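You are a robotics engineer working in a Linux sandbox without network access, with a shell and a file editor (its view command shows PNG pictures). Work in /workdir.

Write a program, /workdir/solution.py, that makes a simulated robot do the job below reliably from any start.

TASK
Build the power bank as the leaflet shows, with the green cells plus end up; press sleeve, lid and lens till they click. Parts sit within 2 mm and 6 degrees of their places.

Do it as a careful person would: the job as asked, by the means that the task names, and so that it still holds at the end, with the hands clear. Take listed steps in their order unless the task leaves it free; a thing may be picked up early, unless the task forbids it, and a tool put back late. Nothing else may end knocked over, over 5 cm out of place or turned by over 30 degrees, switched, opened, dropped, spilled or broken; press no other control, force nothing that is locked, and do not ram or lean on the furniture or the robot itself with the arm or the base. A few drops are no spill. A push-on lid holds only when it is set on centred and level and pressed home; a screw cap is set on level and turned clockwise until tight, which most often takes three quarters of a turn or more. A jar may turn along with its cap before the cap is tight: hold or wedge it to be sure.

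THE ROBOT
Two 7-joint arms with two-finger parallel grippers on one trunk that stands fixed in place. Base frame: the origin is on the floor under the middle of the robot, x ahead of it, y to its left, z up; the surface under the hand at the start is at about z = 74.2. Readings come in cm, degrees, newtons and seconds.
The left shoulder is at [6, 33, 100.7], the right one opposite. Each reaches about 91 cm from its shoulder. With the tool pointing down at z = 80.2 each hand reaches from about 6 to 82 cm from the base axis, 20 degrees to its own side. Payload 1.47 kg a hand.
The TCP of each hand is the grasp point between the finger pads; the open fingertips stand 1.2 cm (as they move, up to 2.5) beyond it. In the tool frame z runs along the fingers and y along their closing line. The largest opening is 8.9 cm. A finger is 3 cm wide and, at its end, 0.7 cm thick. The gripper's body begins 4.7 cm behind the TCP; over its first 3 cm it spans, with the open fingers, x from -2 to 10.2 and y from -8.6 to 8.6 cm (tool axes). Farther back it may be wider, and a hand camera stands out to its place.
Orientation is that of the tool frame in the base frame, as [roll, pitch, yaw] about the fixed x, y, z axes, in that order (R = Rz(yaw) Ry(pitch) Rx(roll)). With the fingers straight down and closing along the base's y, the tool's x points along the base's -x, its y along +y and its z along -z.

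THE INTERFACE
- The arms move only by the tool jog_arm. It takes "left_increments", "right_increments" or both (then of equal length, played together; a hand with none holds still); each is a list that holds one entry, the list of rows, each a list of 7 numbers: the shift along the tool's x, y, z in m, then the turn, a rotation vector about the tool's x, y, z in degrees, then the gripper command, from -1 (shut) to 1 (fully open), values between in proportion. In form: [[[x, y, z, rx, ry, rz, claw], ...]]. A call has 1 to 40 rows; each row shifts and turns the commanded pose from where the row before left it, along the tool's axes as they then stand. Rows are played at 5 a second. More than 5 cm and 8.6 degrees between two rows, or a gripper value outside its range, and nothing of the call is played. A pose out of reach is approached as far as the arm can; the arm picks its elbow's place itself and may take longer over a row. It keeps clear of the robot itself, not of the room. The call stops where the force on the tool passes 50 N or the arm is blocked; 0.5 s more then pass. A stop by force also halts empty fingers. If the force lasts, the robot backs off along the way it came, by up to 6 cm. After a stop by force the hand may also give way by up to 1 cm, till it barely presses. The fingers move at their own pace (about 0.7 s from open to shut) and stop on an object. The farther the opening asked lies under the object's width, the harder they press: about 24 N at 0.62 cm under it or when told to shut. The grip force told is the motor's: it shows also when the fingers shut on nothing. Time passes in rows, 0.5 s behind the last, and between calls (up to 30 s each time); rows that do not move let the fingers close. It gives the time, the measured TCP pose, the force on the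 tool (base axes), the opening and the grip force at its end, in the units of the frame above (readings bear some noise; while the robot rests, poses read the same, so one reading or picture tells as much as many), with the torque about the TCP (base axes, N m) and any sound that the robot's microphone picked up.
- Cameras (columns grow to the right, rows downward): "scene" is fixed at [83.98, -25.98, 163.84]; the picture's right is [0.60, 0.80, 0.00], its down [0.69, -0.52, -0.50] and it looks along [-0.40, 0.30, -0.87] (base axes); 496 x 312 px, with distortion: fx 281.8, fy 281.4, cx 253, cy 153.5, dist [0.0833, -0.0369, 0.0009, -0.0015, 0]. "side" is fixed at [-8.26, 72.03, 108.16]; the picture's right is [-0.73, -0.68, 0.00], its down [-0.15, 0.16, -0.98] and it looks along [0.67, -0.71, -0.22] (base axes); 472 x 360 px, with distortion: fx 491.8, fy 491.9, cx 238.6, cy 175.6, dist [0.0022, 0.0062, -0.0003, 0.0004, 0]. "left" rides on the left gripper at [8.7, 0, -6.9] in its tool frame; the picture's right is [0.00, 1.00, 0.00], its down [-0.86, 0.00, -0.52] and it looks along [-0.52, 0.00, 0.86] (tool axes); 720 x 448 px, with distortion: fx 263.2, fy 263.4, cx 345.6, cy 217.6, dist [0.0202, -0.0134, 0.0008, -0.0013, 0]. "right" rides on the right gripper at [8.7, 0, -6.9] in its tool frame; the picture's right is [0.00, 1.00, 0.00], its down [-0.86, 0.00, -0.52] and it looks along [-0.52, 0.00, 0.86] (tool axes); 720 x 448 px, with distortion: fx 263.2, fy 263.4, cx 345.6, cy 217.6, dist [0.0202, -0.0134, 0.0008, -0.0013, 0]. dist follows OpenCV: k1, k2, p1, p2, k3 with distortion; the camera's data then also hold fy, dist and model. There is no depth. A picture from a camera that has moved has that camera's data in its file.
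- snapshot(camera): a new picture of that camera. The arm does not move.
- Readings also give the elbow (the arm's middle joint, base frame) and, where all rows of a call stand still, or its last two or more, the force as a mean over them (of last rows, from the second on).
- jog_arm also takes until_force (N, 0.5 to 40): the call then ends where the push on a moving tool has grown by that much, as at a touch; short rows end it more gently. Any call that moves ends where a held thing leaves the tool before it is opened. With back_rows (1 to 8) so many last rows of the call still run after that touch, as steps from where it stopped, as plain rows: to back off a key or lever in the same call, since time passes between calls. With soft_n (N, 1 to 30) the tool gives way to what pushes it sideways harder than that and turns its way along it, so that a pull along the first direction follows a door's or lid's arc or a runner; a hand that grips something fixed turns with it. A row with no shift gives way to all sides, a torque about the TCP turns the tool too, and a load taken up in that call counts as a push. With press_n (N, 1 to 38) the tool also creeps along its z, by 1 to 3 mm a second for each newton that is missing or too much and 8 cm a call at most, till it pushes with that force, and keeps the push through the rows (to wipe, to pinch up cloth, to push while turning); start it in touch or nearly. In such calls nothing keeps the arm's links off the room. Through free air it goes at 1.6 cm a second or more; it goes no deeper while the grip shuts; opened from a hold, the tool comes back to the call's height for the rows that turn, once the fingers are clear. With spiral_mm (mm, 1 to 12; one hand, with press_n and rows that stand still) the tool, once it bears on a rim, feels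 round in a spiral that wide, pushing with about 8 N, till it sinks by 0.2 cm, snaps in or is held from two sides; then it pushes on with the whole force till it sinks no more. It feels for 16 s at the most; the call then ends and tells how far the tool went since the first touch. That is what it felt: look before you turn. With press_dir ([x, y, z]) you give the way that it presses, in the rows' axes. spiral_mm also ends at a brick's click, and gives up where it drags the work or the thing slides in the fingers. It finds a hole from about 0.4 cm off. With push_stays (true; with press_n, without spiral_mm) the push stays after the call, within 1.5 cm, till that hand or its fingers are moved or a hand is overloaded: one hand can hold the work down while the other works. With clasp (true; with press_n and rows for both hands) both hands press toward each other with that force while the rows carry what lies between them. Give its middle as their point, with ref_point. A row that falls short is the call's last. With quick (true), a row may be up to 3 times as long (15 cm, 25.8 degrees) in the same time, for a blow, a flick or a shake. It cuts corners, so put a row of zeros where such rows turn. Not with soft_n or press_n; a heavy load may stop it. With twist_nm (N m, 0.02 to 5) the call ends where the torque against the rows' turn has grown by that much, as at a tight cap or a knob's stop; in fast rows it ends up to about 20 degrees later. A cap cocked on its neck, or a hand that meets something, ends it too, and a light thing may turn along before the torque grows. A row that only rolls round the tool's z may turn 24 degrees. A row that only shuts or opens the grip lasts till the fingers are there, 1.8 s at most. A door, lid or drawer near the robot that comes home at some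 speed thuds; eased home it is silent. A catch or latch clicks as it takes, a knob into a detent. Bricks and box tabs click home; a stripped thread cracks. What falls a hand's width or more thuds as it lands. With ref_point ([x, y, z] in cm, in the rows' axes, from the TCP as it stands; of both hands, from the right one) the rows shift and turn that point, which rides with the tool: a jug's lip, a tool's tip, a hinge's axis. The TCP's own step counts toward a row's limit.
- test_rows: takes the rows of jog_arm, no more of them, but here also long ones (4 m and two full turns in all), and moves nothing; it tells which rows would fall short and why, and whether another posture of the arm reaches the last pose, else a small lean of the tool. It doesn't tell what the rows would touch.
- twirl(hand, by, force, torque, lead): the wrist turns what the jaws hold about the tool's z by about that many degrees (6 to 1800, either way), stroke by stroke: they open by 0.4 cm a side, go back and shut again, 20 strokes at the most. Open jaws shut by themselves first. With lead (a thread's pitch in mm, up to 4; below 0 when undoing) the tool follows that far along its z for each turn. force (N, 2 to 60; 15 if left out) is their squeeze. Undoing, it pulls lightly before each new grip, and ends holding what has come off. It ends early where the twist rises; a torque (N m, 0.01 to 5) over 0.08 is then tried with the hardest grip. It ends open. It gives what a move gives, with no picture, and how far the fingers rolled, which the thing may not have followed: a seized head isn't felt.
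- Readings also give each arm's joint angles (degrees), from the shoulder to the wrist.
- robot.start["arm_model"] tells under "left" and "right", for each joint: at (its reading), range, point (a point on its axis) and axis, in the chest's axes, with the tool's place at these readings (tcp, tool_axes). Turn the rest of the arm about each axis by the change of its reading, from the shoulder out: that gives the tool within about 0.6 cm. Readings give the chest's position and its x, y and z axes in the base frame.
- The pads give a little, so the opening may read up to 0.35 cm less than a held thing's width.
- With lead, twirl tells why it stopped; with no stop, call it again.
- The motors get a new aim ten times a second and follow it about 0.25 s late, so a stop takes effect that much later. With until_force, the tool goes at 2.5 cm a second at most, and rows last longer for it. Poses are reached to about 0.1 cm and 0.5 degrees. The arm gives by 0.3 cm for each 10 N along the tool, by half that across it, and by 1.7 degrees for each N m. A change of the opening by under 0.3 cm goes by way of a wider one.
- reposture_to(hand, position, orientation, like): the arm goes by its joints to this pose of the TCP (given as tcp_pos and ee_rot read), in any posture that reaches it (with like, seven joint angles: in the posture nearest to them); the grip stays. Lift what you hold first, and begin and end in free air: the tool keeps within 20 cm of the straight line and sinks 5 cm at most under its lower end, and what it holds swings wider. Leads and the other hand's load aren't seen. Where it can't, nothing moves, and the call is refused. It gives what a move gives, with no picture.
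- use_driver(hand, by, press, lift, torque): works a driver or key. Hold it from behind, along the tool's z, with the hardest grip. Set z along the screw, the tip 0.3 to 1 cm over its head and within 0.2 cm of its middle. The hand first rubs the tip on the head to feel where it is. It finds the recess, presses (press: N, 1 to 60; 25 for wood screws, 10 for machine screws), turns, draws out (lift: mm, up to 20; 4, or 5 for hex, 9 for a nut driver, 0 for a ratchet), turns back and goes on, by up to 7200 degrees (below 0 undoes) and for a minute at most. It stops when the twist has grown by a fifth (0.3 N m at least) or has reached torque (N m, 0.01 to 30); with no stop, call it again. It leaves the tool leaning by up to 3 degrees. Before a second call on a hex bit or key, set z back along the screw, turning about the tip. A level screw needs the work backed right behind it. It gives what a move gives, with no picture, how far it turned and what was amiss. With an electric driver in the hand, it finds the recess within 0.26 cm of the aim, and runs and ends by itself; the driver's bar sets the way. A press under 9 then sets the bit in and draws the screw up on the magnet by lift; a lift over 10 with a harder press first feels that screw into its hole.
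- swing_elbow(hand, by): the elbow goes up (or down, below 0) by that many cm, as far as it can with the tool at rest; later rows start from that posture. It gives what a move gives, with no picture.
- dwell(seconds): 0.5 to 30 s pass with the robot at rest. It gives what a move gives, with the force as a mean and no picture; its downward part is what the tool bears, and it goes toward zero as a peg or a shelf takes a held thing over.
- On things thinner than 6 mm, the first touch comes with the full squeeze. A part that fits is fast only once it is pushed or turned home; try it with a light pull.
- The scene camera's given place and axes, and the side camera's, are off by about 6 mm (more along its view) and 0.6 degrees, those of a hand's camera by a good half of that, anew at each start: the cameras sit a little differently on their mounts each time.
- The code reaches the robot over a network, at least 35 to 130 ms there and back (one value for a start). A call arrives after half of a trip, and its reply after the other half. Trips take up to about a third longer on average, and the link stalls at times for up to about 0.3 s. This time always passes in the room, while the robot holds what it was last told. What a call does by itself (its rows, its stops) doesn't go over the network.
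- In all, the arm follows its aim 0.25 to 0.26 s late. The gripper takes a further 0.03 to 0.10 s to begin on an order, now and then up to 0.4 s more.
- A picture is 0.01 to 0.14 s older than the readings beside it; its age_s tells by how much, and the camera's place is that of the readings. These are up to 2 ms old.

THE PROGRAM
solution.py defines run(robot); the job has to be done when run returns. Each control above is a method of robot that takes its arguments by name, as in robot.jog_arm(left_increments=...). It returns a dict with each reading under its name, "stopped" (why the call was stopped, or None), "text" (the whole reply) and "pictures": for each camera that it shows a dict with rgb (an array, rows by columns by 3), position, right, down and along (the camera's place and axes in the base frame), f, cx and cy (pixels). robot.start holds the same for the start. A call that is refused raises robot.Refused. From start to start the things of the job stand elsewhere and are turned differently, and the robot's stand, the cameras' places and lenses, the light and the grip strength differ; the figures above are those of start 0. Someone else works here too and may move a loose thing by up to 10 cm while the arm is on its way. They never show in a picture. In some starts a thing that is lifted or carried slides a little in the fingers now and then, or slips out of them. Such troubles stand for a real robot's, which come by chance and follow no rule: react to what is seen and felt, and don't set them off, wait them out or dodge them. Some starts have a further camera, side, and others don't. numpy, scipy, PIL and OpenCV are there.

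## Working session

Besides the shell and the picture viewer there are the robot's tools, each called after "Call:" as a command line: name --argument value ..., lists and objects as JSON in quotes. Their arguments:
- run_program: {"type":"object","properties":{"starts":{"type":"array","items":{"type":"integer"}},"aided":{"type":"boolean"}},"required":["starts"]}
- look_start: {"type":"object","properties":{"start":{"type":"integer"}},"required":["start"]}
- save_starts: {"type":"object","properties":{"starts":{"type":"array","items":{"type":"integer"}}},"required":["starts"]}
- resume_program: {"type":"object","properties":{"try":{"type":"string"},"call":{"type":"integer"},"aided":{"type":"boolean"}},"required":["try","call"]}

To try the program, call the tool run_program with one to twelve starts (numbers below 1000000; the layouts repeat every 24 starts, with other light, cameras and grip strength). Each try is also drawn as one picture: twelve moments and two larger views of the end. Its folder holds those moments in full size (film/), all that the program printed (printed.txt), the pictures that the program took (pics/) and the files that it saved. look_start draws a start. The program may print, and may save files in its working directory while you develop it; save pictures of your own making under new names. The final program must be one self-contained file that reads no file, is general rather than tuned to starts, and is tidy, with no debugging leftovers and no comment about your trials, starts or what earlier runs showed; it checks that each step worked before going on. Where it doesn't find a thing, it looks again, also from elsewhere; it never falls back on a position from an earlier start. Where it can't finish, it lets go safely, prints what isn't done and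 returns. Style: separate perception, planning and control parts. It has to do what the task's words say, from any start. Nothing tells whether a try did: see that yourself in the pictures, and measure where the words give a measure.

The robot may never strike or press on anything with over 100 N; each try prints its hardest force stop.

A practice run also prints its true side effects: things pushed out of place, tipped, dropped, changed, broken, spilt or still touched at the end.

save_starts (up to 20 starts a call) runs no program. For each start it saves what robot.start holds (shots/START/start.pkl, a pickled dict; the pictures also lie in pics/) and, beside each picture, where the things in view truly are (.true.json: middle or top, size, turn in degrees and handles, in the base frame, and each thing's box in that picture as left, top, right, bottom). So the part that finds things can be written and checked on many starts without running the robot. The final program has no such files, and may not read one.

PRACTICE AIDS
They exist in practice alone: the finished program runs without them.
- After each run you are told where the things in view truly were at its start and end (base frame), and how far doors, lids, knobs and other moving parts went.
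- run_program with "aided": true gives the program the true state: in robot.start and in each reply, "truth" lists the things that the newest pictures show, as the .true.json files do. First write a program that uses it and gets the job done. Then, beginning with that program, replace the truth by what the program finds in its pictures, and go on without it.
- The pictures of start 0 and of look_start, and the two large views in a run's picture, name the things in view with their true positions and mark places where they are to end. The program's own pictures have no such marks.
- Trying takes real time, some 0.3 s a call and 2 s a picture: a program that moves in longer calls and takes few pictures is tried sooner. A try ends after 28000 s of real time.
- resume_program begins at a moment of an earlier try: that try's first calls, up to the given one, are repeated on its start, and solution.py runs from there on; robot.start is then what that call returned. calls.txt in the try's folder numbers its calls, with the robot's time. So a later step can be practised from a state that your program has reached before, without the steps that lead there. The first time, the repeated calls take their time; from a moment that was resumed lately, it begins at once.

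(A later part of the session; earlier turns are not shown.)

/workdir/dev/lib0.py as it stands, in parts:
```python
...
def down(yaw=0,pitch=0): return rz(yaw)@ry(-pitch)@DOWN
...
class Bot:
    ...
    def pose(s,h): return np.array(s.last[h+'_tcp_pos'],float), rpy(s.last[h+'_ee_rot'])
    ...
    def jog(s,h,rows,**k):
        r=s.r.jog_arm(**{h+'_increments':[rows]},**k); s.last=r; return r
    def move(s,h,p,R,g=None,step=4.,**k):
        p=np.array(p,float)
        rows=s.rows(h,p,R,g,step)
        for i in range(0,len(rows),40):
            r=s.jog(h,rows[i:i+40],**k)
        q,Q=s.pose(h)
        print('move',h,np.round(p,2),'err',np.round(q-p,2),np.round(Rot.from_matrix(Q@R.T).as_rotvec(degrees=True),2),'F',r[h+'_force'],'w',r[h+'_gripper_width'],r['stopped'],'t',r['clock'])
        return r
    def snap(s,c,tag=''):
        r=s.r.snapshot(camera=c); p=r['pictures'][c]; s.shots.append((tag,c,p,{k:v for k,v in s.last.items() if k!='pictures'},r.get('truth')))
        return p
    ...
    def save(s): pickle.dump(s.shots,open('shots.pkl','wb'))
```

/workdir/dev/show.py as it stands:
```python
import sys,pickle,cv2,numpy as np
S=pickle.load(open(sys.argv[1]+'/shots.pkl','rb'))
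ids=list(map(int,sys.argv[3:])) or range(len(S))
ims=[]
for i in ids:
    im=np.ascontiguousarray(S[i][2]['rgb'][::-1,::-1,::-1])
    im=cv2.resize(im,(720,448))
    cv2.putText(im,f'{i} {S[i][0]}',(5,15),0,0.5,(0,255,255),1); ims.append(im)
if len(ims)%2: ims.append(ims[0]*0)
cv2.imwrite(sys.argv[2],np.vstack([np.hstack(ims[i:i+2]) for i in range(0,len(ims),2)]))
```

Call:
run_program --starts '[0]' --aided true

```text
start 0: the program ran to its end; ended at 70 s after 69 calls; force stops 0; side effects: none; picture: runs/004_start0/film.png
truly, at the start (base frame, cm): power bank foot middle [38.9, 12.3, 76.0], turned 82.0 degrees; green cell middle [60.4, 30.2, 77.4], turned -48.0 degrees; green cell middle [38.8, 28.2, 77.4], turned 45.0 degrees; green cell middle [40.8, -4.2, 77.4], turned -129.0 degrees; green cell middle [58.9, 26.4, 77.4], turned 90.0 degrees; green cell middle [66.0, 18.5, 77.4], turned -149.0 degrees; green cell middle [56.7, -14.2, 77.4], turned -176.0 degrees; yellow contact cap middle [61.3, 9.6, 74.9], turned 73.0 degrees; green charger board middle [53.4, -21.6, 74.8], turned -118.0 degrees; blue sleeve middle [37.0, -12.4, 78.0], turned -7.0 degrees; white top lid middle [65.4, -19.3, 74.7], turned -100.0 degrees; orange torch lens middle [51.3, -4.2, 74.9], turned -53.0 degrees; rusty cell middle [49.1, 18.1, 77.9], turned -90.0 degrees; rusty cell middle [53.9, 22.9, 77.9], turned -90.0 degrees; cell rack middle [51.5, 20.5, 75.3], turned -90.0 degrees; cross screwdriver middle [49.5, 40.0, 75.5], turned 0.0 degrees
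truly, at the end (base frame, cm): power bank foot middle [38.9, 12.3, 76.0], turned 82.0 degrees; green cell middle [60.4, 30.2, 77.4], turned -48.0 degrees; green cell middle [38.8, 28.2, 77.4], turned 45.0 degrees; green cell middle [40.8, -4.2, 77.4], turned -129.0 degrees; green cell middle [58.9, 26.4, 77.4], turned 90.0 degrees; green cell middle [66.0, 18.5, 77.4], turned -149.0 degrees; green cell middle [56.7, -14.2, 77.4], turned -176.0 degrees; yellow contact cap middle [61.3, 9.6, 74.9], turned 73.0 degrees; green charger board middle [53.4, -21.6, 74.8], turned -118.0 degrees; blue sleeve middle [37.0, -12.4, 78.0], turned -7.0 degrees; white top lid middle [65.4, -19.3, 74.7], turned -100.0 degrees; orange torch lens middle [51.3, -4.2, 74.9], turned -53.0 degrees; parts stand middle [43.5, -25.0, 74.8], turned -90.0 degrees; cross screwdriver middle [49.5, 40.0, 75.5], turned 0.0 degrees; rusty cell middle [53.9, 22.9, 77.9], turned -90.0 degrees; rusty cell middle [49.1, 18.1, 77.9], turned -90.0 degrees
 F [0.2, 0.1, -0.6] w 8.86 None t 41.5
move right [50.82 -4.2  84.  ] err [ 0.04  0.08 -0.17] [-0.  -0.   0.1] F [0.8, -0.1, -0.5] w 8.86 None t 43.5
move right [50.86 -4.12 92.  ] err [ 0.03 -0.04  0.06] [-0.26  0.1  -0.15] F [-0.9, 0.4, 0.5] w 8.86 None t 45.2
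move right [55.16 -4.2  92.  ] err [-0.05  0.    0.12] [ 0.09  0.3  -0.05] F [0.4, 0.5, -0.8] w 8.86 None t 46.4
move right [55.16 -4.2  84.  ] err [ 0.05 -0.09 -0.08] [-0.  -0.1 -0. ] F [0.5, -1.1, -0.6] w 8.86 None t 47.7
move right [55.21 -4.29 92.  ] err [-0.04  0.14  0.03] [ 0.1 -0.3  0.2] F [-0.3, -0.2, 0.0] w 8.86 None t 49.2
move right [60.7  9.6 92. ] err [-0.09 -0.06 -0.18] [-0.1  0.  -0.3] F [0.2, 0.0, -0.3] w 8.86 None t 50.8
move right [60.7  9.6 84. ] err [0.04 0.11 0.24] [0.2 0.1 0.2] F [-0.3, 0.2, 0.4] w 8.86 None t 51.8
move right [60.74  9.71 92.  ] err [-0.05 -0.09 -6.35] [  0.16 -24.5    0.26] F [-0.1, 0.3, -1.5] w 8.86 None t 52.9
move right [65.16  9.6  92.  ] err [-4.5   0.06 -6.27] [  0.16 -24.5    0.26] F [-0.6, 0.0, 0.7] w 8.86 None t 53.9
move right [65.16  9.6  84.  ] err [-4.49  0.05  1.7 ] [  0.16 -24.5    0.26] F [0.5, 0.0, -0.3] w 8.86 None t 54.7
move right [60.67  9.65 92.  ] err [ 0.01 -0.07  0.02] [ 0.1 -0.1 -0.3] F [0.9, -0.2, 0.7] w 8.86 None t 55.9
move right [38.81 12.3  92.  ] err [-0.02 -0.17  0.04] [ 0.1 -0.1  0.2] F [-0.8, 0.2, 0.3] w 8.86 None t 57.8
move right [38.81 12.3  85.45] err [ 0.05 -0.01 -0.07] [-0.3  0.2  0.2] F [0.3, 0.4, 0.5] w 8.86 None t 58.9
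move right [38.86 12.29 92.  ] err [ 0.   -0.02  0.  ] [ 0.09 -0.4  -0.05] F [0.1, 0.0, 0.1] w 8.86 None t 60.5
move right [42.76 12.3  92.  ] err [-0.1   0.03  0.  ] [ 0.   0.4 -0.1] F [-0.6, -0.7, -0.1] w 8.86 None t 61.4
move right [42.76 12.3  84.4 ] err [0.09 0.01 0.02] [-0.17  0.1   0.  ] F [0.5, -0.3, -0.6] w 8.86 None t 62.5
move right [42.85 12.31 92.  ] err [-0.07 -0.06 -0.04] [ 0.3 -0.3  0. ] F [0.1, -0.2, 0.4] w 8.86 None t 64.0
move right [ 36.91 -12.4   92.  ] err [-0.07 -0.03  0.07] [ 0.1 -0.1  0.1] F [0.0, -0.2, 1.0] w 8.86 None t 66.0
move right [ 36.91 -12.4   89.55] err [0.04 0.05 0.09] [-0.1  0.1  0. ] F [-0.3, 0.5, -0.2] w 8.86 None t 66.8
move right [ 36.95 -12.35  92.  ] err [ 0.04  0.1  -0.02] [ 0.09 -0.2   0.05] F [0.3, 0.7, -0.2] w 8.86 None t 68.4
move right [ 40.86 -12.4   92.  ] err [-0.02  0.   -0.04] [-0.34  0.2  -0.09] F [-0.3, 0.2, 0.3] w 8.86 None t 69.1
move right [ 40.86 -12.4   88.5 ] err [-0.03  0.06 -0.01] [ 0.09  0.4  -0.05] F [0.3, 0.3, 0.7] w 8.86 None t 70.1
```

```bash
cd /workdir; head -30 runs/004_start0/printed.txt; python3 dev/show.py runs/004_start0 dev/m.png 0 1 2 3 4 5;  python3 dev/show.py runs/004_start0 dev/m2.png 8 9 10 11 12 13;  python3 dev/show.py runs/004_start0 dev/m3.png 14 15 16 17 18 19
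```

```text
{'name': 'power bank foot', 'centre': [38.9, 12.3, 76.0], 'size': [7.6, 5.4, 3.6], 'yaw': 82.0, 'tilt': 0, 'foot_top_z': [74.2, 77.8]}
move left [ 41.  35. 104.] err [ 0.12  0.07 -0.05] [-0.2 -0.1 -0.1] F [0.1, 0.9, -0.6] w 8.86 None t 1.4
move right [ 50.  -8. 100.] err [0.04 0.06 0.05] [-0.1  0.1 -0.1] F [1.6, -0.1, 1.1] w 8.86 None t 3.0
move right [ 66.  -8. 100.] err [-0.1   0.02 -0.01] [ 0.   0.2 -0.1] F [-0.8, -0.3, -0.4] w 8.86 None t 4.7
move right [77.  4. 99.] err [0.05 0.2  0.23] [ 0.26 -0.6  -0.05] F [-0.6, -0.3, 0.0] w 8.86 None t 7.1
move right [77. -4. 99.] err [ 0.01  0.02 -0.01] [-0.17  0.2   0.4 ] F [-1.5, -0.4, -0.5] w 8.86 None t 8.3
move right [ 77. -12.  99.] err [ 0.01 -0.09 -0.08] [ 0.09 -0.1  -0.15] F [0.7, 0.2, 1.3] w 8.86 None t 10.3
move right [ 77. -18.  99.] err [-0.02 -0.06 -0.07] [-0.17  0.4   0.1 ] F [0.3, -0.3, -0.8] w 8.86 None t 11.5
move right [ 75. -18.  94.] err [ 0.08 -0.02  0.05] [ 0.18 -0.3   0.08] F [0.7, -0.8, -0.1] w 8.86 None t 12.7
move right [ 75. -12.  94.] err [0.04 0.01 0.07] [-0.27 -0.   -0.03] F [0.9, -0.3, 0.2] w 8.86 None t 13.8
move right [75. -4. 94.] err [-0.13  0.13 -0.14] [ 0.18 -0.   -0.42] F [-0.5, 1.3, -1.3] w 8.86 None t 15.0
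move right [75.  4. 94.] err [ 0.07 -0.06  0.06] [ 0.09 -0.1   0.04] F [0.1, -1.1, -0.4] w 8.86 None t 16.1
move right [ 66.  -8. 100.] err [ 0.02 -0.06  0.06] [-0.08 -0.    0.04] F [0.4, 0.4, 0.6] w 8.86 None t 17.9
move right [ 55.  -8. 100.] err [-0.04 -0.07  0.11] [ 0.  -0.2  0.3] F [-1.1, 0.0, -0.6] w 8.86 None t 19.5
move right [54.96 -8.07 92.  ] err [-0.03  0.03 -0.1 ] [-0.1  0.3  0. ] F [0.6, -0.3, -0.2] w 8.86 None t 20.7
move right [ 64.62 -19.3   92.  ] err [-0.02 -0.04  0.05] [ 0.   0.3 -0.3] F [-0.1, -0.9, 0.6] w 8.86 None t 22.8
move right [ 64.62 -19.3   84.  ] err [-0.06  0.04 -0.07] [ 0.1 -0.2  0.1] F [0.1, -0.5, 0.1] w 8.86 None t 24.1
move right [ 64.56 -19.26  92.  ] err [ 0.07  0.09 -1.62] [ 0.01 -7.1   0.1 ] F [-0.6, -0.2, -0.4] w 8.86 None t 25.6
move right [ 69.26 -19.3   92.  ] err [-4.67  0.05 -1.73] [ 0.01 -6.9   0.1 ] F [-0.6, 0.0, 0.4] w 8.86 None t 26.4
move right [ 69.26 -19.3   84.  ] err [-4.65  0.02  6.18] [ 0.01 -6.9   0.1 ] F [1.2, 0.1, -0.9] w 8.86 None t 27.2
move right [ 64.61 -19.28  92.  ] err [ 0.03 -0.18 -0.16] [-0.2  0.2  0.1] F [0.1, -0.2, -0.4] w 8.86 None t 29.6
move right [ 52.8 -21.6  92. ] err [0.09 0.02 0.11] [0.2 0.2 0.1] F [-0.1, -0.5, 0.2] w 8.86 None t 31.8
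move right [ 52.8 -21.6  84. ] err [-0.03  0.05  0.03] [-0.1 -0.1 -0.3] F [0.6, -0.2, 0.7] w 8.86 None t 33.1
move right [ 52.77 -21.55  92.  ] err [-0.16 -0.02 -0.09] [ 0.17 -0.1   0.1 ] F [-0.8, 0.4, 1.0] w 8.86 None t 35.5
move right [ 57.26 -21.6   92.  ] err [ 0.15 -0.01  0.09] [ 0.17 -0.1   0.1 ] F [-0.2, 0.3, -0.4] w 8.86 None t 36.4
move right [ 57.26 -21.6   84.  ] err [-0.08 -0.02  0.01] [-0.26  0.1   0.05] F [-0.1, 1.1, 0.5] w 8.86 None t 37.6
move right [ 57.18 -21.62  92.  ] err [-0.03 -0.01 -0.02] [-0.1  0.  -0.3] F [-0.3, 0.6, 0.4] w 8.86 None t 39.2
move right [50.82 -4.2  92.  ] err [-0.04 -0.04  0.1 ] [ 0.2 -0.2  0.1] F [0.2, 0.1, -0.6] w 8.86 None t 41.5
move right [50.82 -4.2  84.  ] err [ 0.04  0.08 -0.17] [-0.  -0.   0.1] F [0.8, -0.1, -0.5] w 8.86 None t 43.5
move right [50.86 -4.12 92.  ] err [ 0.03 -0.04  0.06] [-0.26  0.1  -0.15] F [-0.9, 0.4, 0.5] w 8.86 None t 45.2
```

View /workdir/dev/m.png

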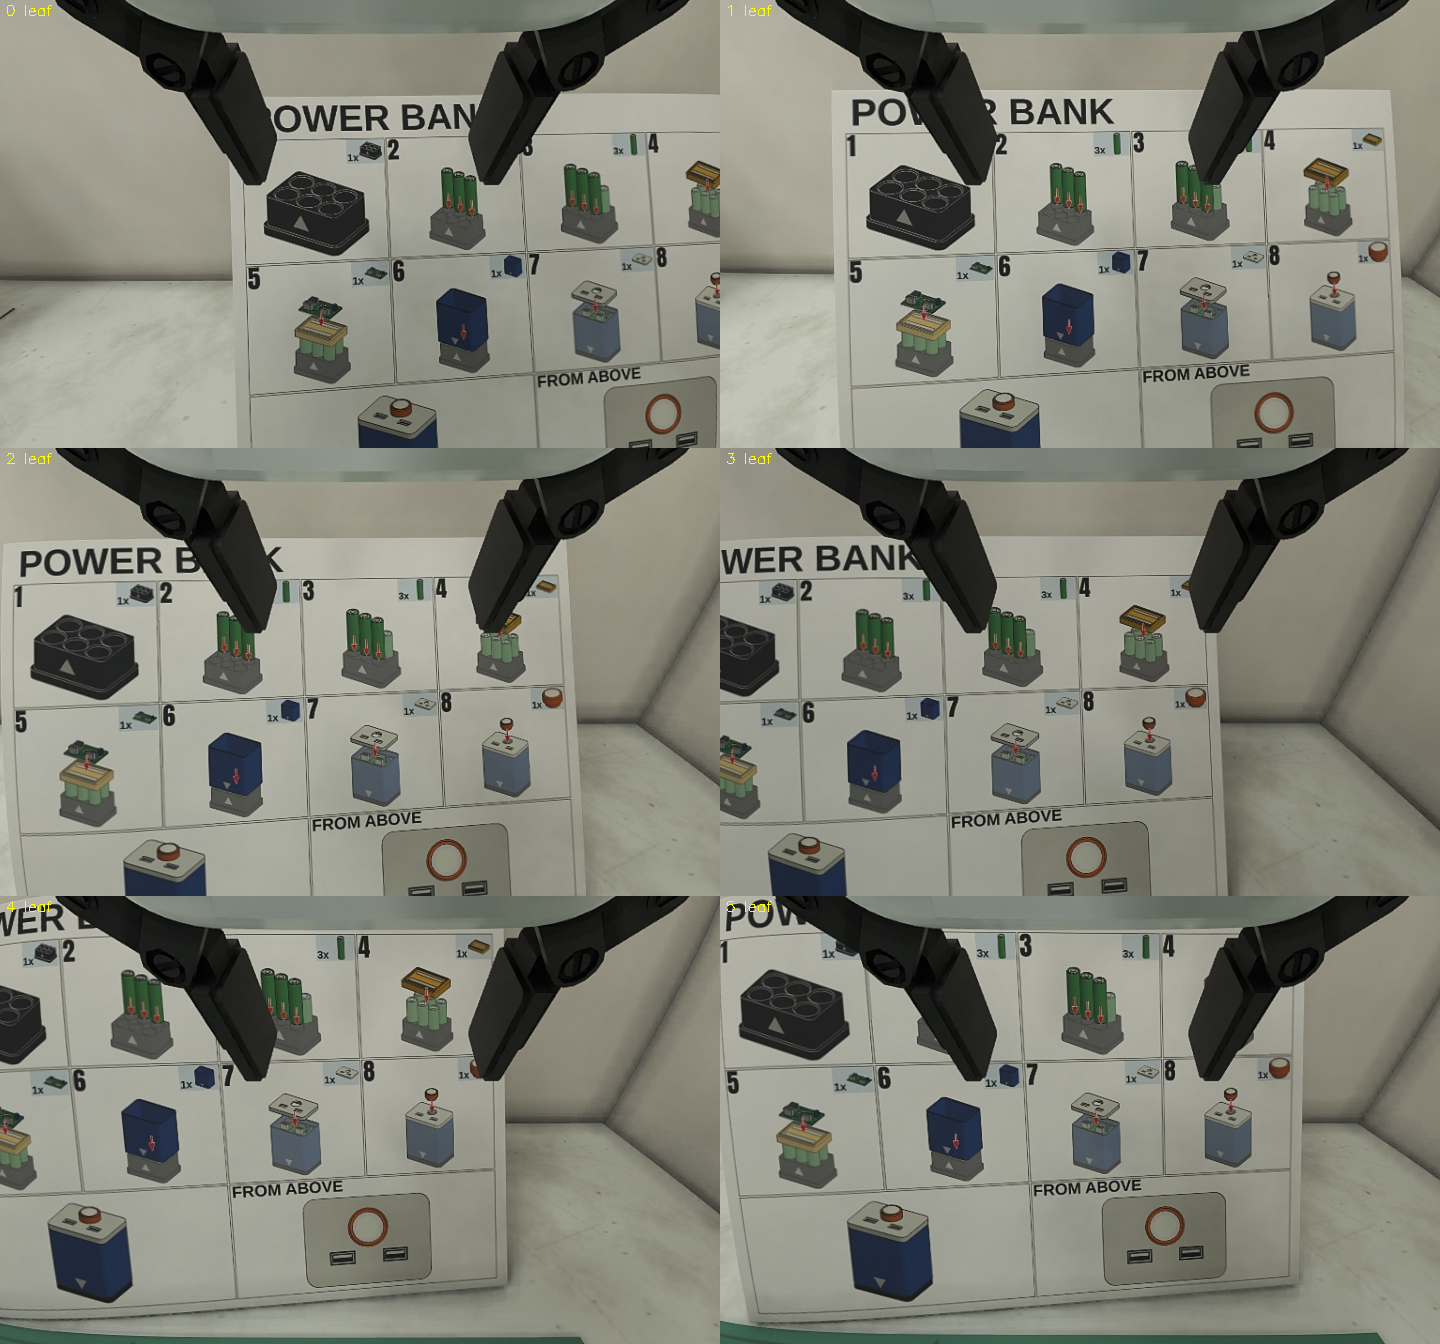

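View /workdir/dev/m2.png

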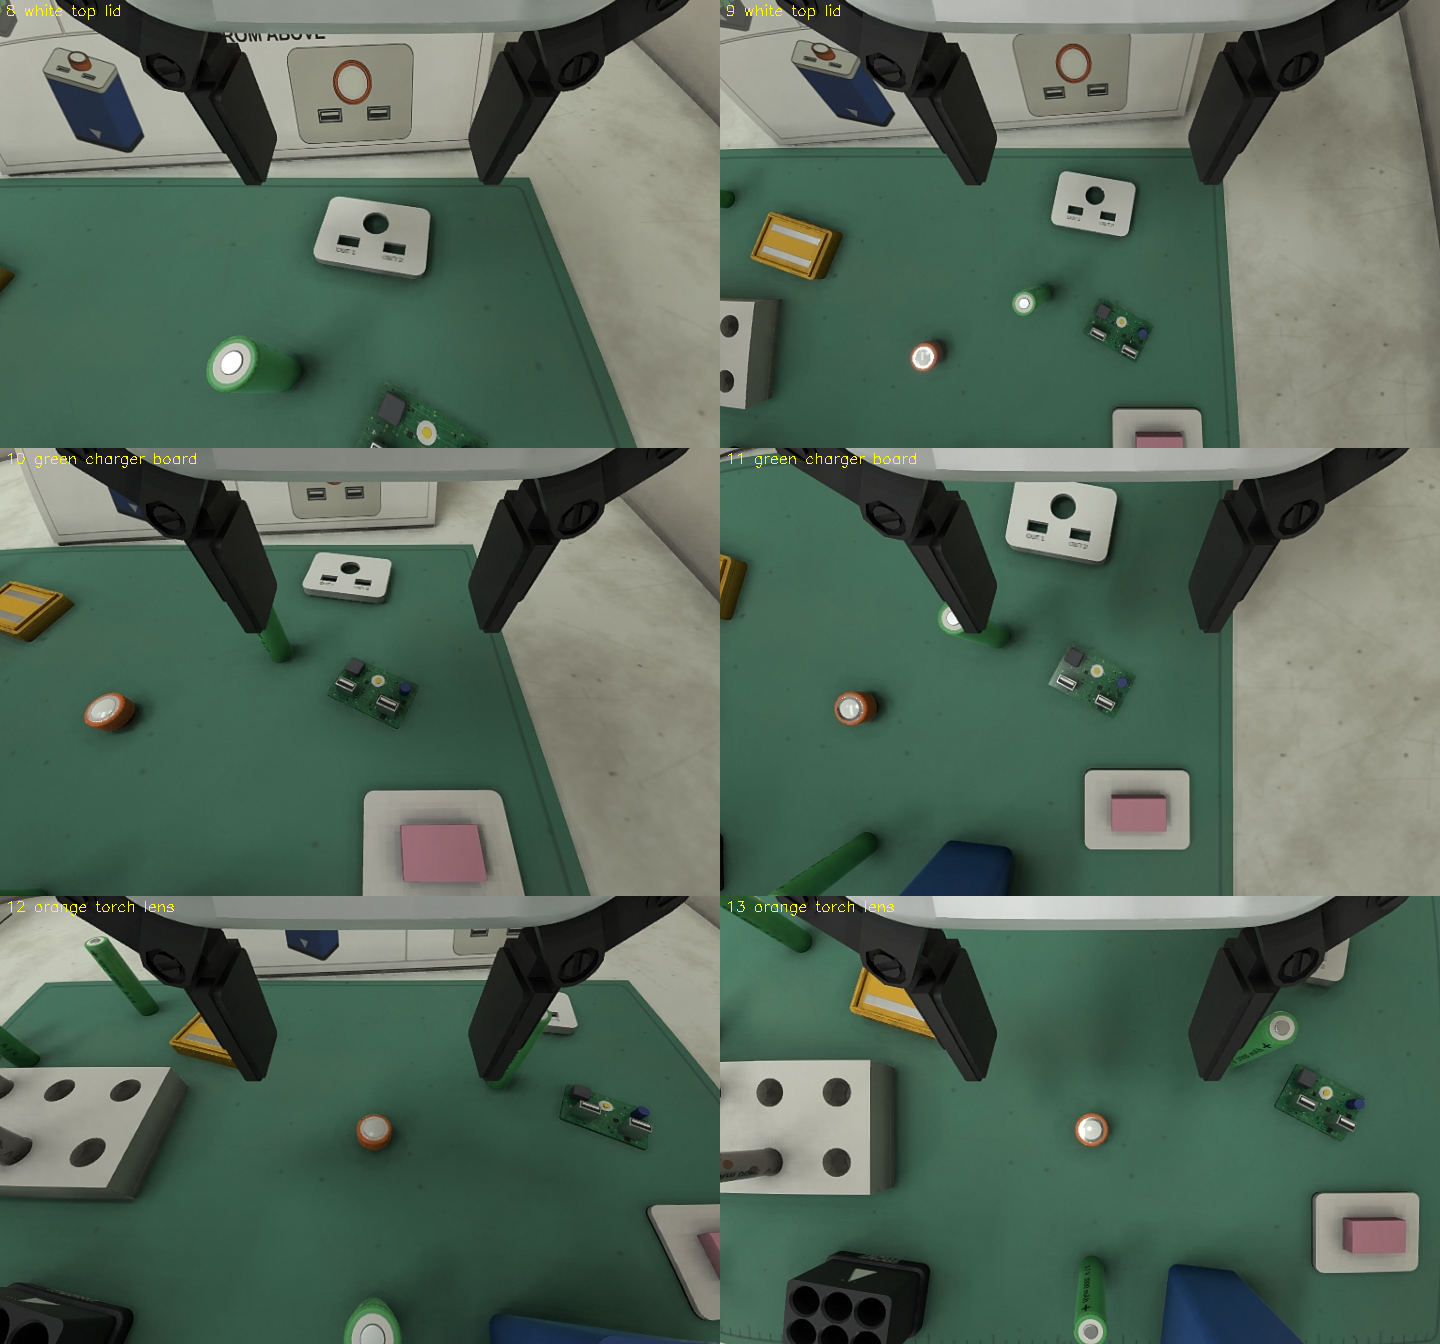

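View /workdir/dev/m3.png

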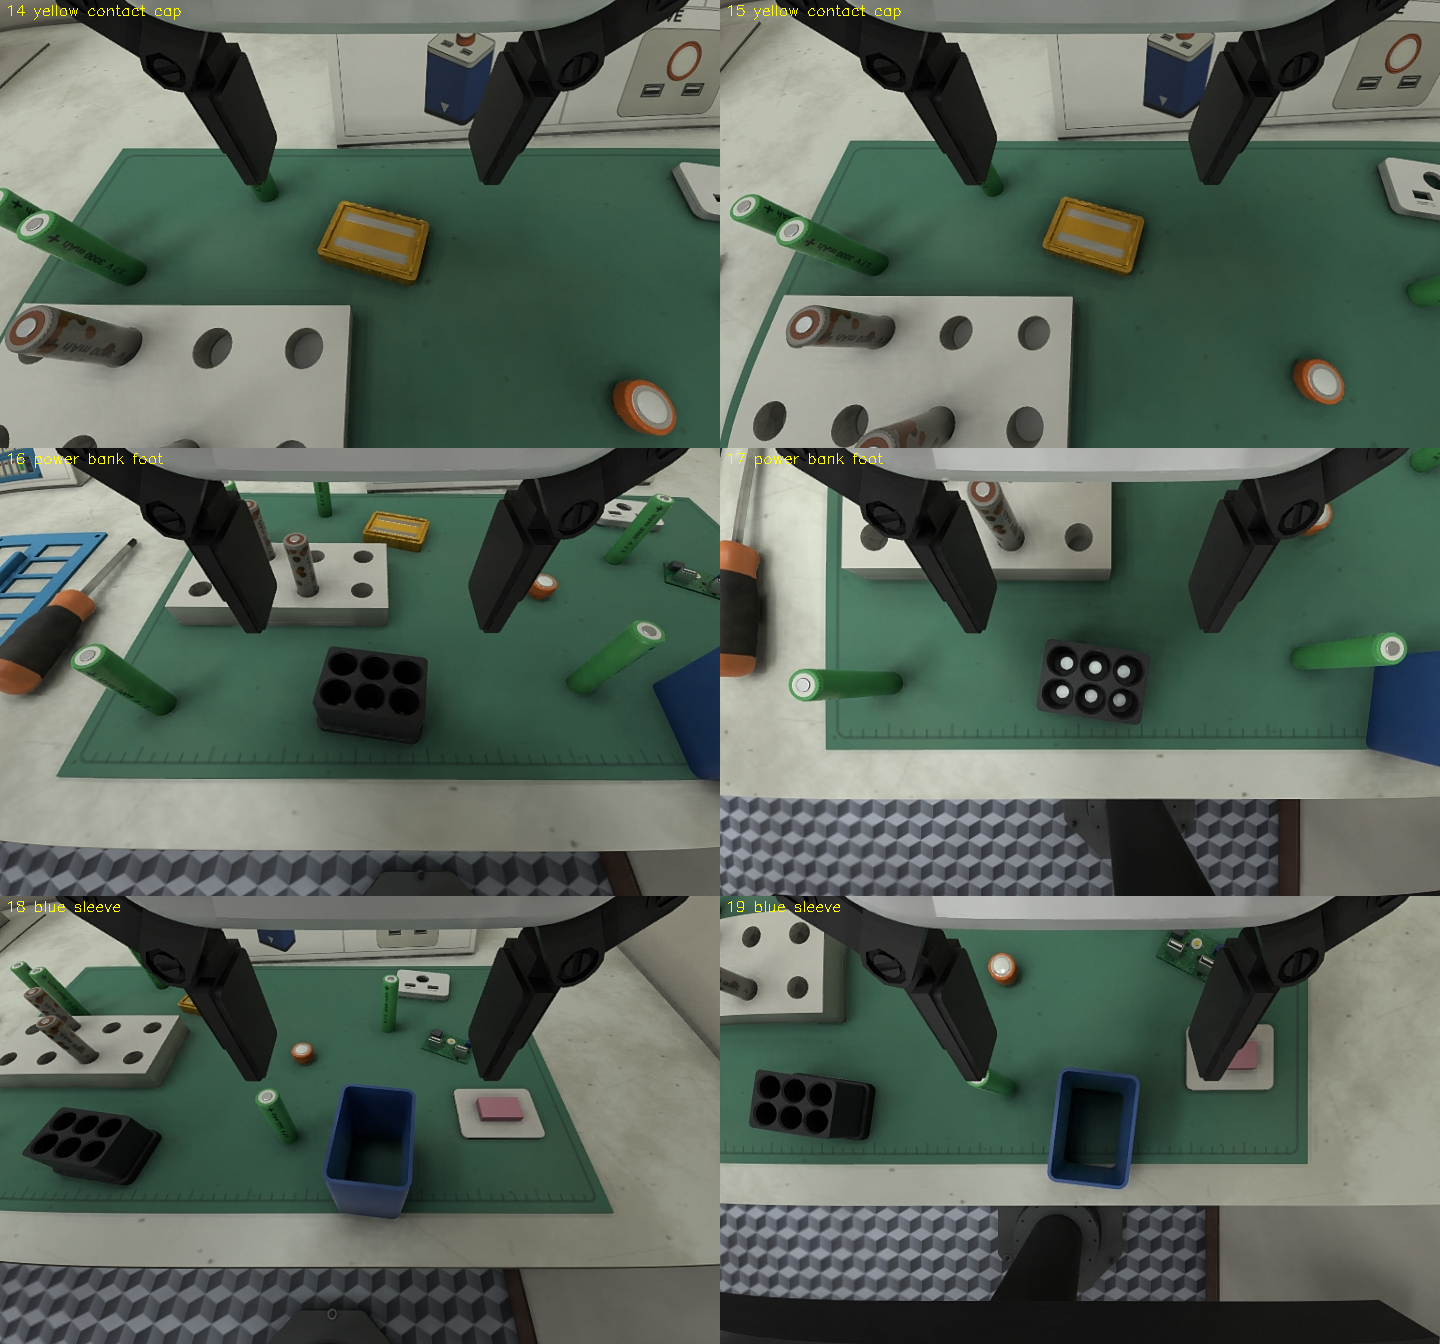

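```bash
cd /workdir; cat dev/lib0.py > solution.py; cat >> solution.py <<'E'
def run(robot):
    b=Bot(robot)
    b.move('left',[35,45,104],down(0,0))
    r=robot.test_rows(right_increments=[[[0,0,0.1,0,0,0,1],[0,0,0,0,0,-60,1]]]); print(r['text'], r.keys())
    r=robot.test_rows(right_increments=[[[0,0,0.2,0,0,0,1],[-0.45,0,0,0,0,0,1]]]); print(r['text'])
    r=robot.test_rows(right_increments=[[[0,0,0.2,0,0,0,1],[0,0,0,0,0,200,1]]]); print(r['text'],{k:v for k,v in r.items() if k not in('text','truth')})
    for h in ('right','left'):
        s=1 if h=='left' else -1
        for (x,y,z,yaw,pitch) in [(45,20,95,0,0),(55,20,92,0,-15),(50,5,92,0,-25),(55,5,92,-45,-10),(55,5,92,-90,-10),(50,10,92,-135,0),(48,10,92,-180,0),(45,10,92,-180,-20),(50,0,92,-90,10),(50,0,92,0,10)]:
            b.move(h,[x,s*y,z],down(yaw,pitch)); b.snap(h,'cal'); print(b.last[h+'_joint angles'],b.last[h+'_elbow'])
        if h=='right':
            for d in (0.3,0.1,0.05,0.02,-0.05,-0.05,-0.1,0,0,0,0.5,0,0):
                p,R=b.pose(h)
                r=b.jog(h,[[d/100,0,0,0,0,0,1]]); q,Q=b.pose(h); print('small',d,np.round(R.T@(q-p),2),r[h+'_ee_rot'],r['clock'])
            for g in (0.5,0,-0.3,-0.55,-0.8,-1,1):
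                r=b.jog(h,[[0,0,0,0,0,0,g]]*2); print(g,r[h+'_gripper_width'],r[h+'_grip_force'],r[h+'_tcp_pos'],r['clock']); b.snap(h,'grip%.2f'%g)
        b.move(h,[35,s*45,104],down(0,0))
    b.save()
E
```

```text
(no output)
```

Call:
run_program --starts '[0]'

```text
start 0: the program ran to its end; ended at 63 s after 73 calls; force stops 0; side effects: none; picture: runs/005_start0/film.png
truly, at the start (base frame, cm): power bank foot middle [38.9, 12.3, 76.0], turned 82.0 degrees; green cell middle [60.4, 30.2, 77.4], turned -48.0 degrees; green cell middle [38.8, 28.2, 77.4], turned 45.0 degrees; green cell middle [40.8, -4.2, 77.4], turned -129.0 degrees; green cell middle [58.9, 26.4, 77.4], turned 90.0 degrees; green cell middle [66.0, 18.5, 77.4], turned -149.0 degrees; green cell middle [56.7, -14.2, 77.4], turned -176.0 degrees; yellow contact cap middle [61.3, 9.6, 74.9], turned 73.0 degrees; green charger board middle [53.4, -21.6, 74.8], turned -118.0 degrees; blue sleeve middle [37.0, -12.4, 78.0], turned -7.0 degrees; white top lid middle [65.4, -19.3, 74.7], turned -100.0 degrees; orange torch lens middle [51.3, -4.2, 74.9], turned -53.0 degrees; rusty cell middle [49.1, 18.1, 77.9], turned -90.0 degrees; rusty cell middle [53.9, 22.9, 77.9], turned -90.0 degrees; cell rack middle [51.5, 20.5, 75.3], turned -90.0 degrees; cross screwdriver middle [49.5, 40.0, 75.5], turned 0.0 degrees
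truly, at the end (base frame, cm): power bank foot middle [38.9, 12.3, 76.0], turned 82.0 degrees; green cell middle [60.4, 30.2, 77.4], turned -48.0 degrees; green cell middle [38.8, 28.2, 77.4], turned 45.0 degrees; green cell middle [40.8, -4.2, 77.4], turned -129.0 degrees; green cell middle [58.9, 26.4, 77.4], turned 90.0 degrees; green cell middle [66.0, 18.5, 77.4], turned -149.0 degrees; green cell middle [56.7, -14.2, 77.4], turned -176.0 degrees; yellow contact cap middle [61.3, 9.6, 74.9], turned 73.0 degrees; green charger board middle [53.4, -21.6, 74.8], turned -118.0 degrees; blue sleeve middle [37.0, -12.4, 78.0], turned -7.0 degrees; white top lid middle [65.4, -19.3, 74.7], turned -100.0 degrees; orange torch lens middle [51.3, -4.2, 74.9], turned -53.0 degrees; parts stand middle [43.5, -25.0, 74.8], turned -90.0 degrees; cross screwdriver middle [49.5, 40.0, 75.5], turned 0.0 degrees; blue face plate middle [49.5, 52.0, 74.6], turned 0.0 degrees; rusty cell middle [53.9, 22.9, 77.9], turned -90.0 degrees
 [-179.6, 10.2, -179.8] 30.3
small 0 [-0.02  0.01  0.01] [-179.6, 10.2, -179.9] 31.0
small 0 [0. 0. 0.] [-179.6, 10.2, -179.9] 31.8
0.5 6.69 0.1 [49.25, 0.05, 91.95] 33.0
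0 4.47 0.0 [49.22, 0.01, 91.95] 34.2
-0.3 3.07 0.2 [49.21, 0.01, 91.95] 35.5
-0.55 2.01 0.1 [49.22, -0.0, 91.95] 36.8
-0.8 0.8 0.1 [49.21, -0.0, 91.95] 38.0
-1 0.0 19.1 [49.21, 0.01, 91.95] 39.3
1 8.86 0.0 [49.21, -0.0, 91.95] 40.9
move right [ 35. -45. 104.] err [ 7.19 22.68 -6.23] [-0.07 -5.2   0.69] F [0.4, 0.0, -0.9] w 8.86 stopped in row 8 (right hand): the arm was blocked (forearm on something outside); the commanded pose is now the measured one t 44.0
move left [45. 20. 95.] err [ 0.09 -0.04 -0.09] [0.2 0.1 0.1] F [-0.2, 0.0, -0.4] w 8.86 None t 46.1
[66.3, -13.9, -45.1, 130.1, -11.4, 60.4, -152.2] [7.8, 37.88, 130.11]
move left [55. 20. 92.] err [-0.02 -0.01  0.02] [-0.1   0.1  -0.27] F [-0.1, -0.7, -0.2] w 8.86 None t 47.4
[36.6, 23.5, -28.0, 95.0, 13.4, 79.5, -175.3] [20.22, 25.29, 125.94]
move left [50.  5. 92.] err [-0.24 -0.04  0.03] [-0.  -0.5 -0.1] F [-0.1, 0.1, -0.1] w 8.86 None t 49.0
[41.3, 31.3, -18.7, 82.2, 19.0, 91.2, -160.4] [21.96, 21.25, 122.87]
move left [55.  5. 92.] err [0.11 0.   0.03] [0.   0.28 0.04] F [0.1, 0.0, 0.0] w 8.86 None t 51.6
[-7.1, 40.6, 54.3, 82.5, -32.3, 84.1, -175.4] [27.67, 31.46, 121.0]
move left [55.  5. 92.] err [ 0.05 -0.04 -0.07] [-0.26  0.25 26.05] F [-0.4, -0.5, 0.5] w 8.86 None t 52.9
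[-14.3, 82.9, 108.0, 80.7, -84.4, 118.6, -175.2] [35.04, 35.27, 106.07]
move left [50. 10. 92.] err [ 5.13 -4.74 -0.11] [10.66 -1.58 70.72] F [-0.1, 0.5, 0.2] w 8.86 None t 54.5
[-12.9, 87.3, 113.1, 80.9, -89.9, 123.2, -175.3] [35.51, 34.55, 104.09]
move left [48. 10. 92.] err [ 7.11 -4.76 -0.11] [ 10.3   -6.03 115.58] F [1.0, -0.2, 0.3] w 8.86 None t 55.3
[-13.0, 87.4, 113.1, 80.9, -89.9, 123.2, -175.3] [35.51, 34.55, 104.09]
move left [45. 10. 92.] err [10.11 -4.76 -0.11] [ -9.93   6.62 115.64] F [0.7, 0.1, 0.7] w 8.86 None t 56.2
[-12.9, 87.4, 113.1, 80.9, -89.9, 123.2, -175.3] [35.51, 34.55, 104.09]
move left [50.  0. 92.] err [ 5.02  5.14 -0.12] [19.59  4.82 25.63] F [0.5, -0.5, 0.7] w 8.86 None t 57.0
[-12.9, 87.4, 113.1, 80.9, -89.8, 123.2, -175.1] [35.51, 34.55, 104.09]
move left [50.  0. 92.] err [-0.03  0.08  0.02] [-0.3  -0.2  -0.15] F [-0.9, 0.0, 0.2] w 8.86 None t 59.5
[-19.2, 93.3, 114.9, 106.1, -97.3, 113.6, -97.6] [35.48, 38.1, 101.41]
move left [ 35.  45. 104.] err [ 0.1  -0.01  0.1 ] [-0.1 -0.1 -0.3] F [0.3, 0.6, 0.2] w 8.86 None t 62.8
```

```bash
cd /workdir; head -62 runs/005_start0/printed.txt
```

```text
move left [ 35.  45. 104.] err [-0.08  0.08 -0.11] [-0.2 -0.1 -0.1] F [0.1, 0.7, -0.5] w 8.86 None t 2.0
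every row is in reach dict_keys(['stopped', 'text', 'every row is in reach', 'pictures'])
right hand would fall short: row 2 (row 2: the arm is stretched; short by 10.7 cm and 0.0 degrees; no clear posture reaches the last pose from here)
every row is in reach {'stopped': None, 'every row is in reach': '', 'pictures': {}}
move right [ 45. -20.  95.] err [-0.04  0.02  0.01] [-0.1  0.2  0. ] F [0.6, 0.2, -0.5] w 8.86 None t 3.6
[61.8, -13.2, -41.0, 130.2, -9.9, 60.4, -153.4] [7.89, -37.34, 130.16]
move right [ 55. -20.  92.] err [0.01 0.09 0.12] [ 0.19 -0.2  -0.05] F [0.6, -0.5, -0.5] w 8.86 None t 5.1
[37.5, 23.4, -29.0, 95.2, 13.8, 79.4, -175.2] [20.34, -25.45, 126.13]
move right [50. -5. 92.] err [ 0.08  0.06 -0.1 ] [-0.36 -0.2   0.07] F [0.2, -1.1, 0.1] w 8.86 None t 6.5
[43.2, 33.0, -21.8, 80.6, 20.5, 92.5, -161.2] [21.91, -20.69, 122.47]
move right [55. -5. 92.] err [-0.06 -0.15 -0.01] [ 0.21  0.07 -0.02] F [0.4, 0.4, 0.2] w 8.86 None t 8.5
[51.6, 25.7, -31.2, 94.2, 24.1, 69.3, -122.2] [18.4, -21.83, 125.04]
move right [55. -5. 92.] err [-0.02  0.05 -0.01] [ 0.1   0.2  -0.07] F [-0.3, 0.5, 0.1] w 8.86 None t 10.4
[58.7, 21.0, -36.5, 103.4, 25.7, 58.0, -78.9] [15.92, -22.16, 126.77]
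move right [ 50. -10.  92.] err [ 0.   -0.03  0.02] [ 0.07 -0.21  0.1 ] F [0.2, 0.5, 0.3] w 8.86 None t 12.3
[74.1, 11.3, -49.0, 115.6, 10.2, 57.1, -25.0] [12.29, -25.44, 128.81]
move right [ 48. -10.  92.] err [0.07 0.07 0.03] [-0.2  0.1 -0.3] F [0.1, -0.2, 0.2] w 8.86 None t 14.2
[83.3, 8.6, -56.4, 119.1, 8.4, 56.6, 22.7] [11.26, -26.57, 129.03]
move right [ 45. -10.  92.] err [-0.06 -0.06  0.03] [0.28 0.2  0.2 ] F [-0.3, -0.1, 0.8] w 8.86 None t 15.4
[84.2, -14.6, -49.6, 139.9, -36.8, 38.1, 60.9] [9.7, -37.58, 130.03]
move right [50.  0. 92.] err [ 0.04 -0.02 -0.11] [-0.  0. -0.] F [0.8, -0.2, -0.6] w 8.86 None t 18.5
[74.7, 28.8, -43.0, 94.2, 11.6, 70.1, -60.1] [14.15, -17.3, 124.62]
move right [50.  0. 92.] err [-0.07  0.02  0.08] [-0.49 -0.2   0.31] F [-0.7, -0.3, 0.4] w 8.86 None t 21.6
[68.5, 14.3, -31.4, 111.8, 1.0, 48.1, -142.6] [12.7, -23.19, 127.96]
small 0.3 [ 0.21  0.01 -0.03] [-179.6, 10.2, -179.9] 22.4
small 0.1 [ 0.19 -0.04  0.09] [-179.5, 10.2, -179.9] 23.2
small 0.05 [-0.02  0.01 -0.01] [-179.6, 10.2, -179.9] 24.0
small 0.02 [ 0.   -0.01  0.  ] [-179.6, 10.2, -179.9] 24.7
small -0.05 [-0.    0.01 -0.  ] [-179.6, 10.2, -179.9] 25.5
small -0.05 [0. 0. 0.] [-179.6, 10.2, -179.9] 26.4
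small -0.1 [-0.17  0.05  0.03] [-179.6, 10.2, -179.9] 27.2
small 0 [ 0.01 -0.01 -0.  ] [-179.6, 10.2, -179.9] 27.9
small 0 [0. 0. 0.] [-179.6, 10.2, -179.9] 28.7
small 0 [0. 0. 0.] [-179.6, 10.2, -179.9] 29.5
small 0.5 [ 0.49  0.   -0.09] [-179.6, 10.2, -179.8] 30.3
small 0 [-0.02  0.01  0.01] [-179.6, 10.2, -179.9] 31.0
small 0 [0. 0. 0.] [-179.6, 10.2, -179.9] 31.8
0.5 6.69 0.1 [49.25, 0.05, 91.95] 33.0
0 4.47 0.0 [49.22, 0.01, 91.95] 34.2
-0.3 3.07 0.2 [49.21, 0.01, 91.95] 35.5
-0.55 2.01 0.1 [49.22, -0.0, 91.95] 36.8
-0.8 0.8 0.1 [49.21, -0.0, 91.95] 38.0
-1 0.0 19.1 [49.21, 0.01, 91.95] 39.3
1 8.86 0.0 [49.21, -0.0, 91.95] 40.9
move right [ 35. -45. 104.] err [ 7.19 22.68 -6.23] [-0.07 -5.2   0.69] F [0.4, 0.0, -0.9] w 8.86 stopped in row 8 (right hand): the arm was blocked (forearm on something outside); the commanded pose is now the measured one t 44.0
move left [45. 20. 95.] err [ 0.09 -0.04 -0.09] [0.2 0.1 0.1] F [-0.2, 0.0, -0.4] w 8.86 None t 46.1
[66.3, -13.9, -45.1, 130.1, -11.4, 60.4, -152.2] [7.8, 37.88, 130.11]
move left [55. 20. 92.] err [-0.02 -0.01  0.02] [-0.1   0.1  -0.27] F [-0.1, -0.7, -0.2] w 8.86 None t 47.4
[36.6, 23.5, -28.0, 95.0, 13.4, 79.5, -175.3] [20.22, 25.29, 125.94]
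move left [50.  5. 92.] err [-0.24 -0.04  0.03] [-0.  -0.5 -0.1] F [-0.1, 0.1, -0.1] w 8.86 None t 49.0
[41.3, 31.3, -18.7, 82.2, 19.0, 91.2, -160.4] [21.96, 21.25, 122.87]
move left [55.  5. 92.] err [0.11 0.   0.03] [0.   0.28 0.04] F [0.1, 0.0, 0.0] w 8.86 None t 51.6
[-7.1, 40.6, 54.3, 82.5, -32.3, 84.1, -175.4] [27.67, 31.46, 121.0]
move left [55.  5. 92.] err [ 0.05 -0.04 -0.07] [-0.26  0.25 26.05] F [-0.4, -0.5, 0.5] w 8.86 None t 52.9
[-14.3, 82.9, 108.0, 80.7, -84.4, 118.6, -175.2] [35.04, 35.27, 106.07]
move left [50. 10. 92.] err [ 5.13 -4.74 -0.11] [10.66 -1.58 70.72] F [-0.1, 0.5, 0.2] w 8.86 None t 54.5
[-12.9, 87.3, 113.1, 80.9, -89.9, 123.2, -175.3] [35.51, 34.55, 104.09]
move left [48. 10. 92.] err [ 7.11 -4.76 -0.11] [ 10.3   -6.03 115.58] F [1.0, -0.2, 0.3] w 8.86 None t 55.3
[-13.0, 87.4, 113.1, 80.9, -89.9, 123.2, -175.3] [35.51, 34.55, 104.09]
move left [45. 10. 92.] err [10.11 -4.76 -0.11] [ -9.93   6.62 115.64] F [0.7, 0.1, 0.7] w 8.86 None t 56.2
[-12.9, 87.4, 113.1, 80.9, -89.9, 123.2, -175.3] [35.51, 34.55, 104.09]
move left [50.  0. 92.] err [ 5.02  5.14 -0.12] [19.59  4.82 25.63] F [0.5, -0.5, 0.7] w 8.86 None t 57.0
```

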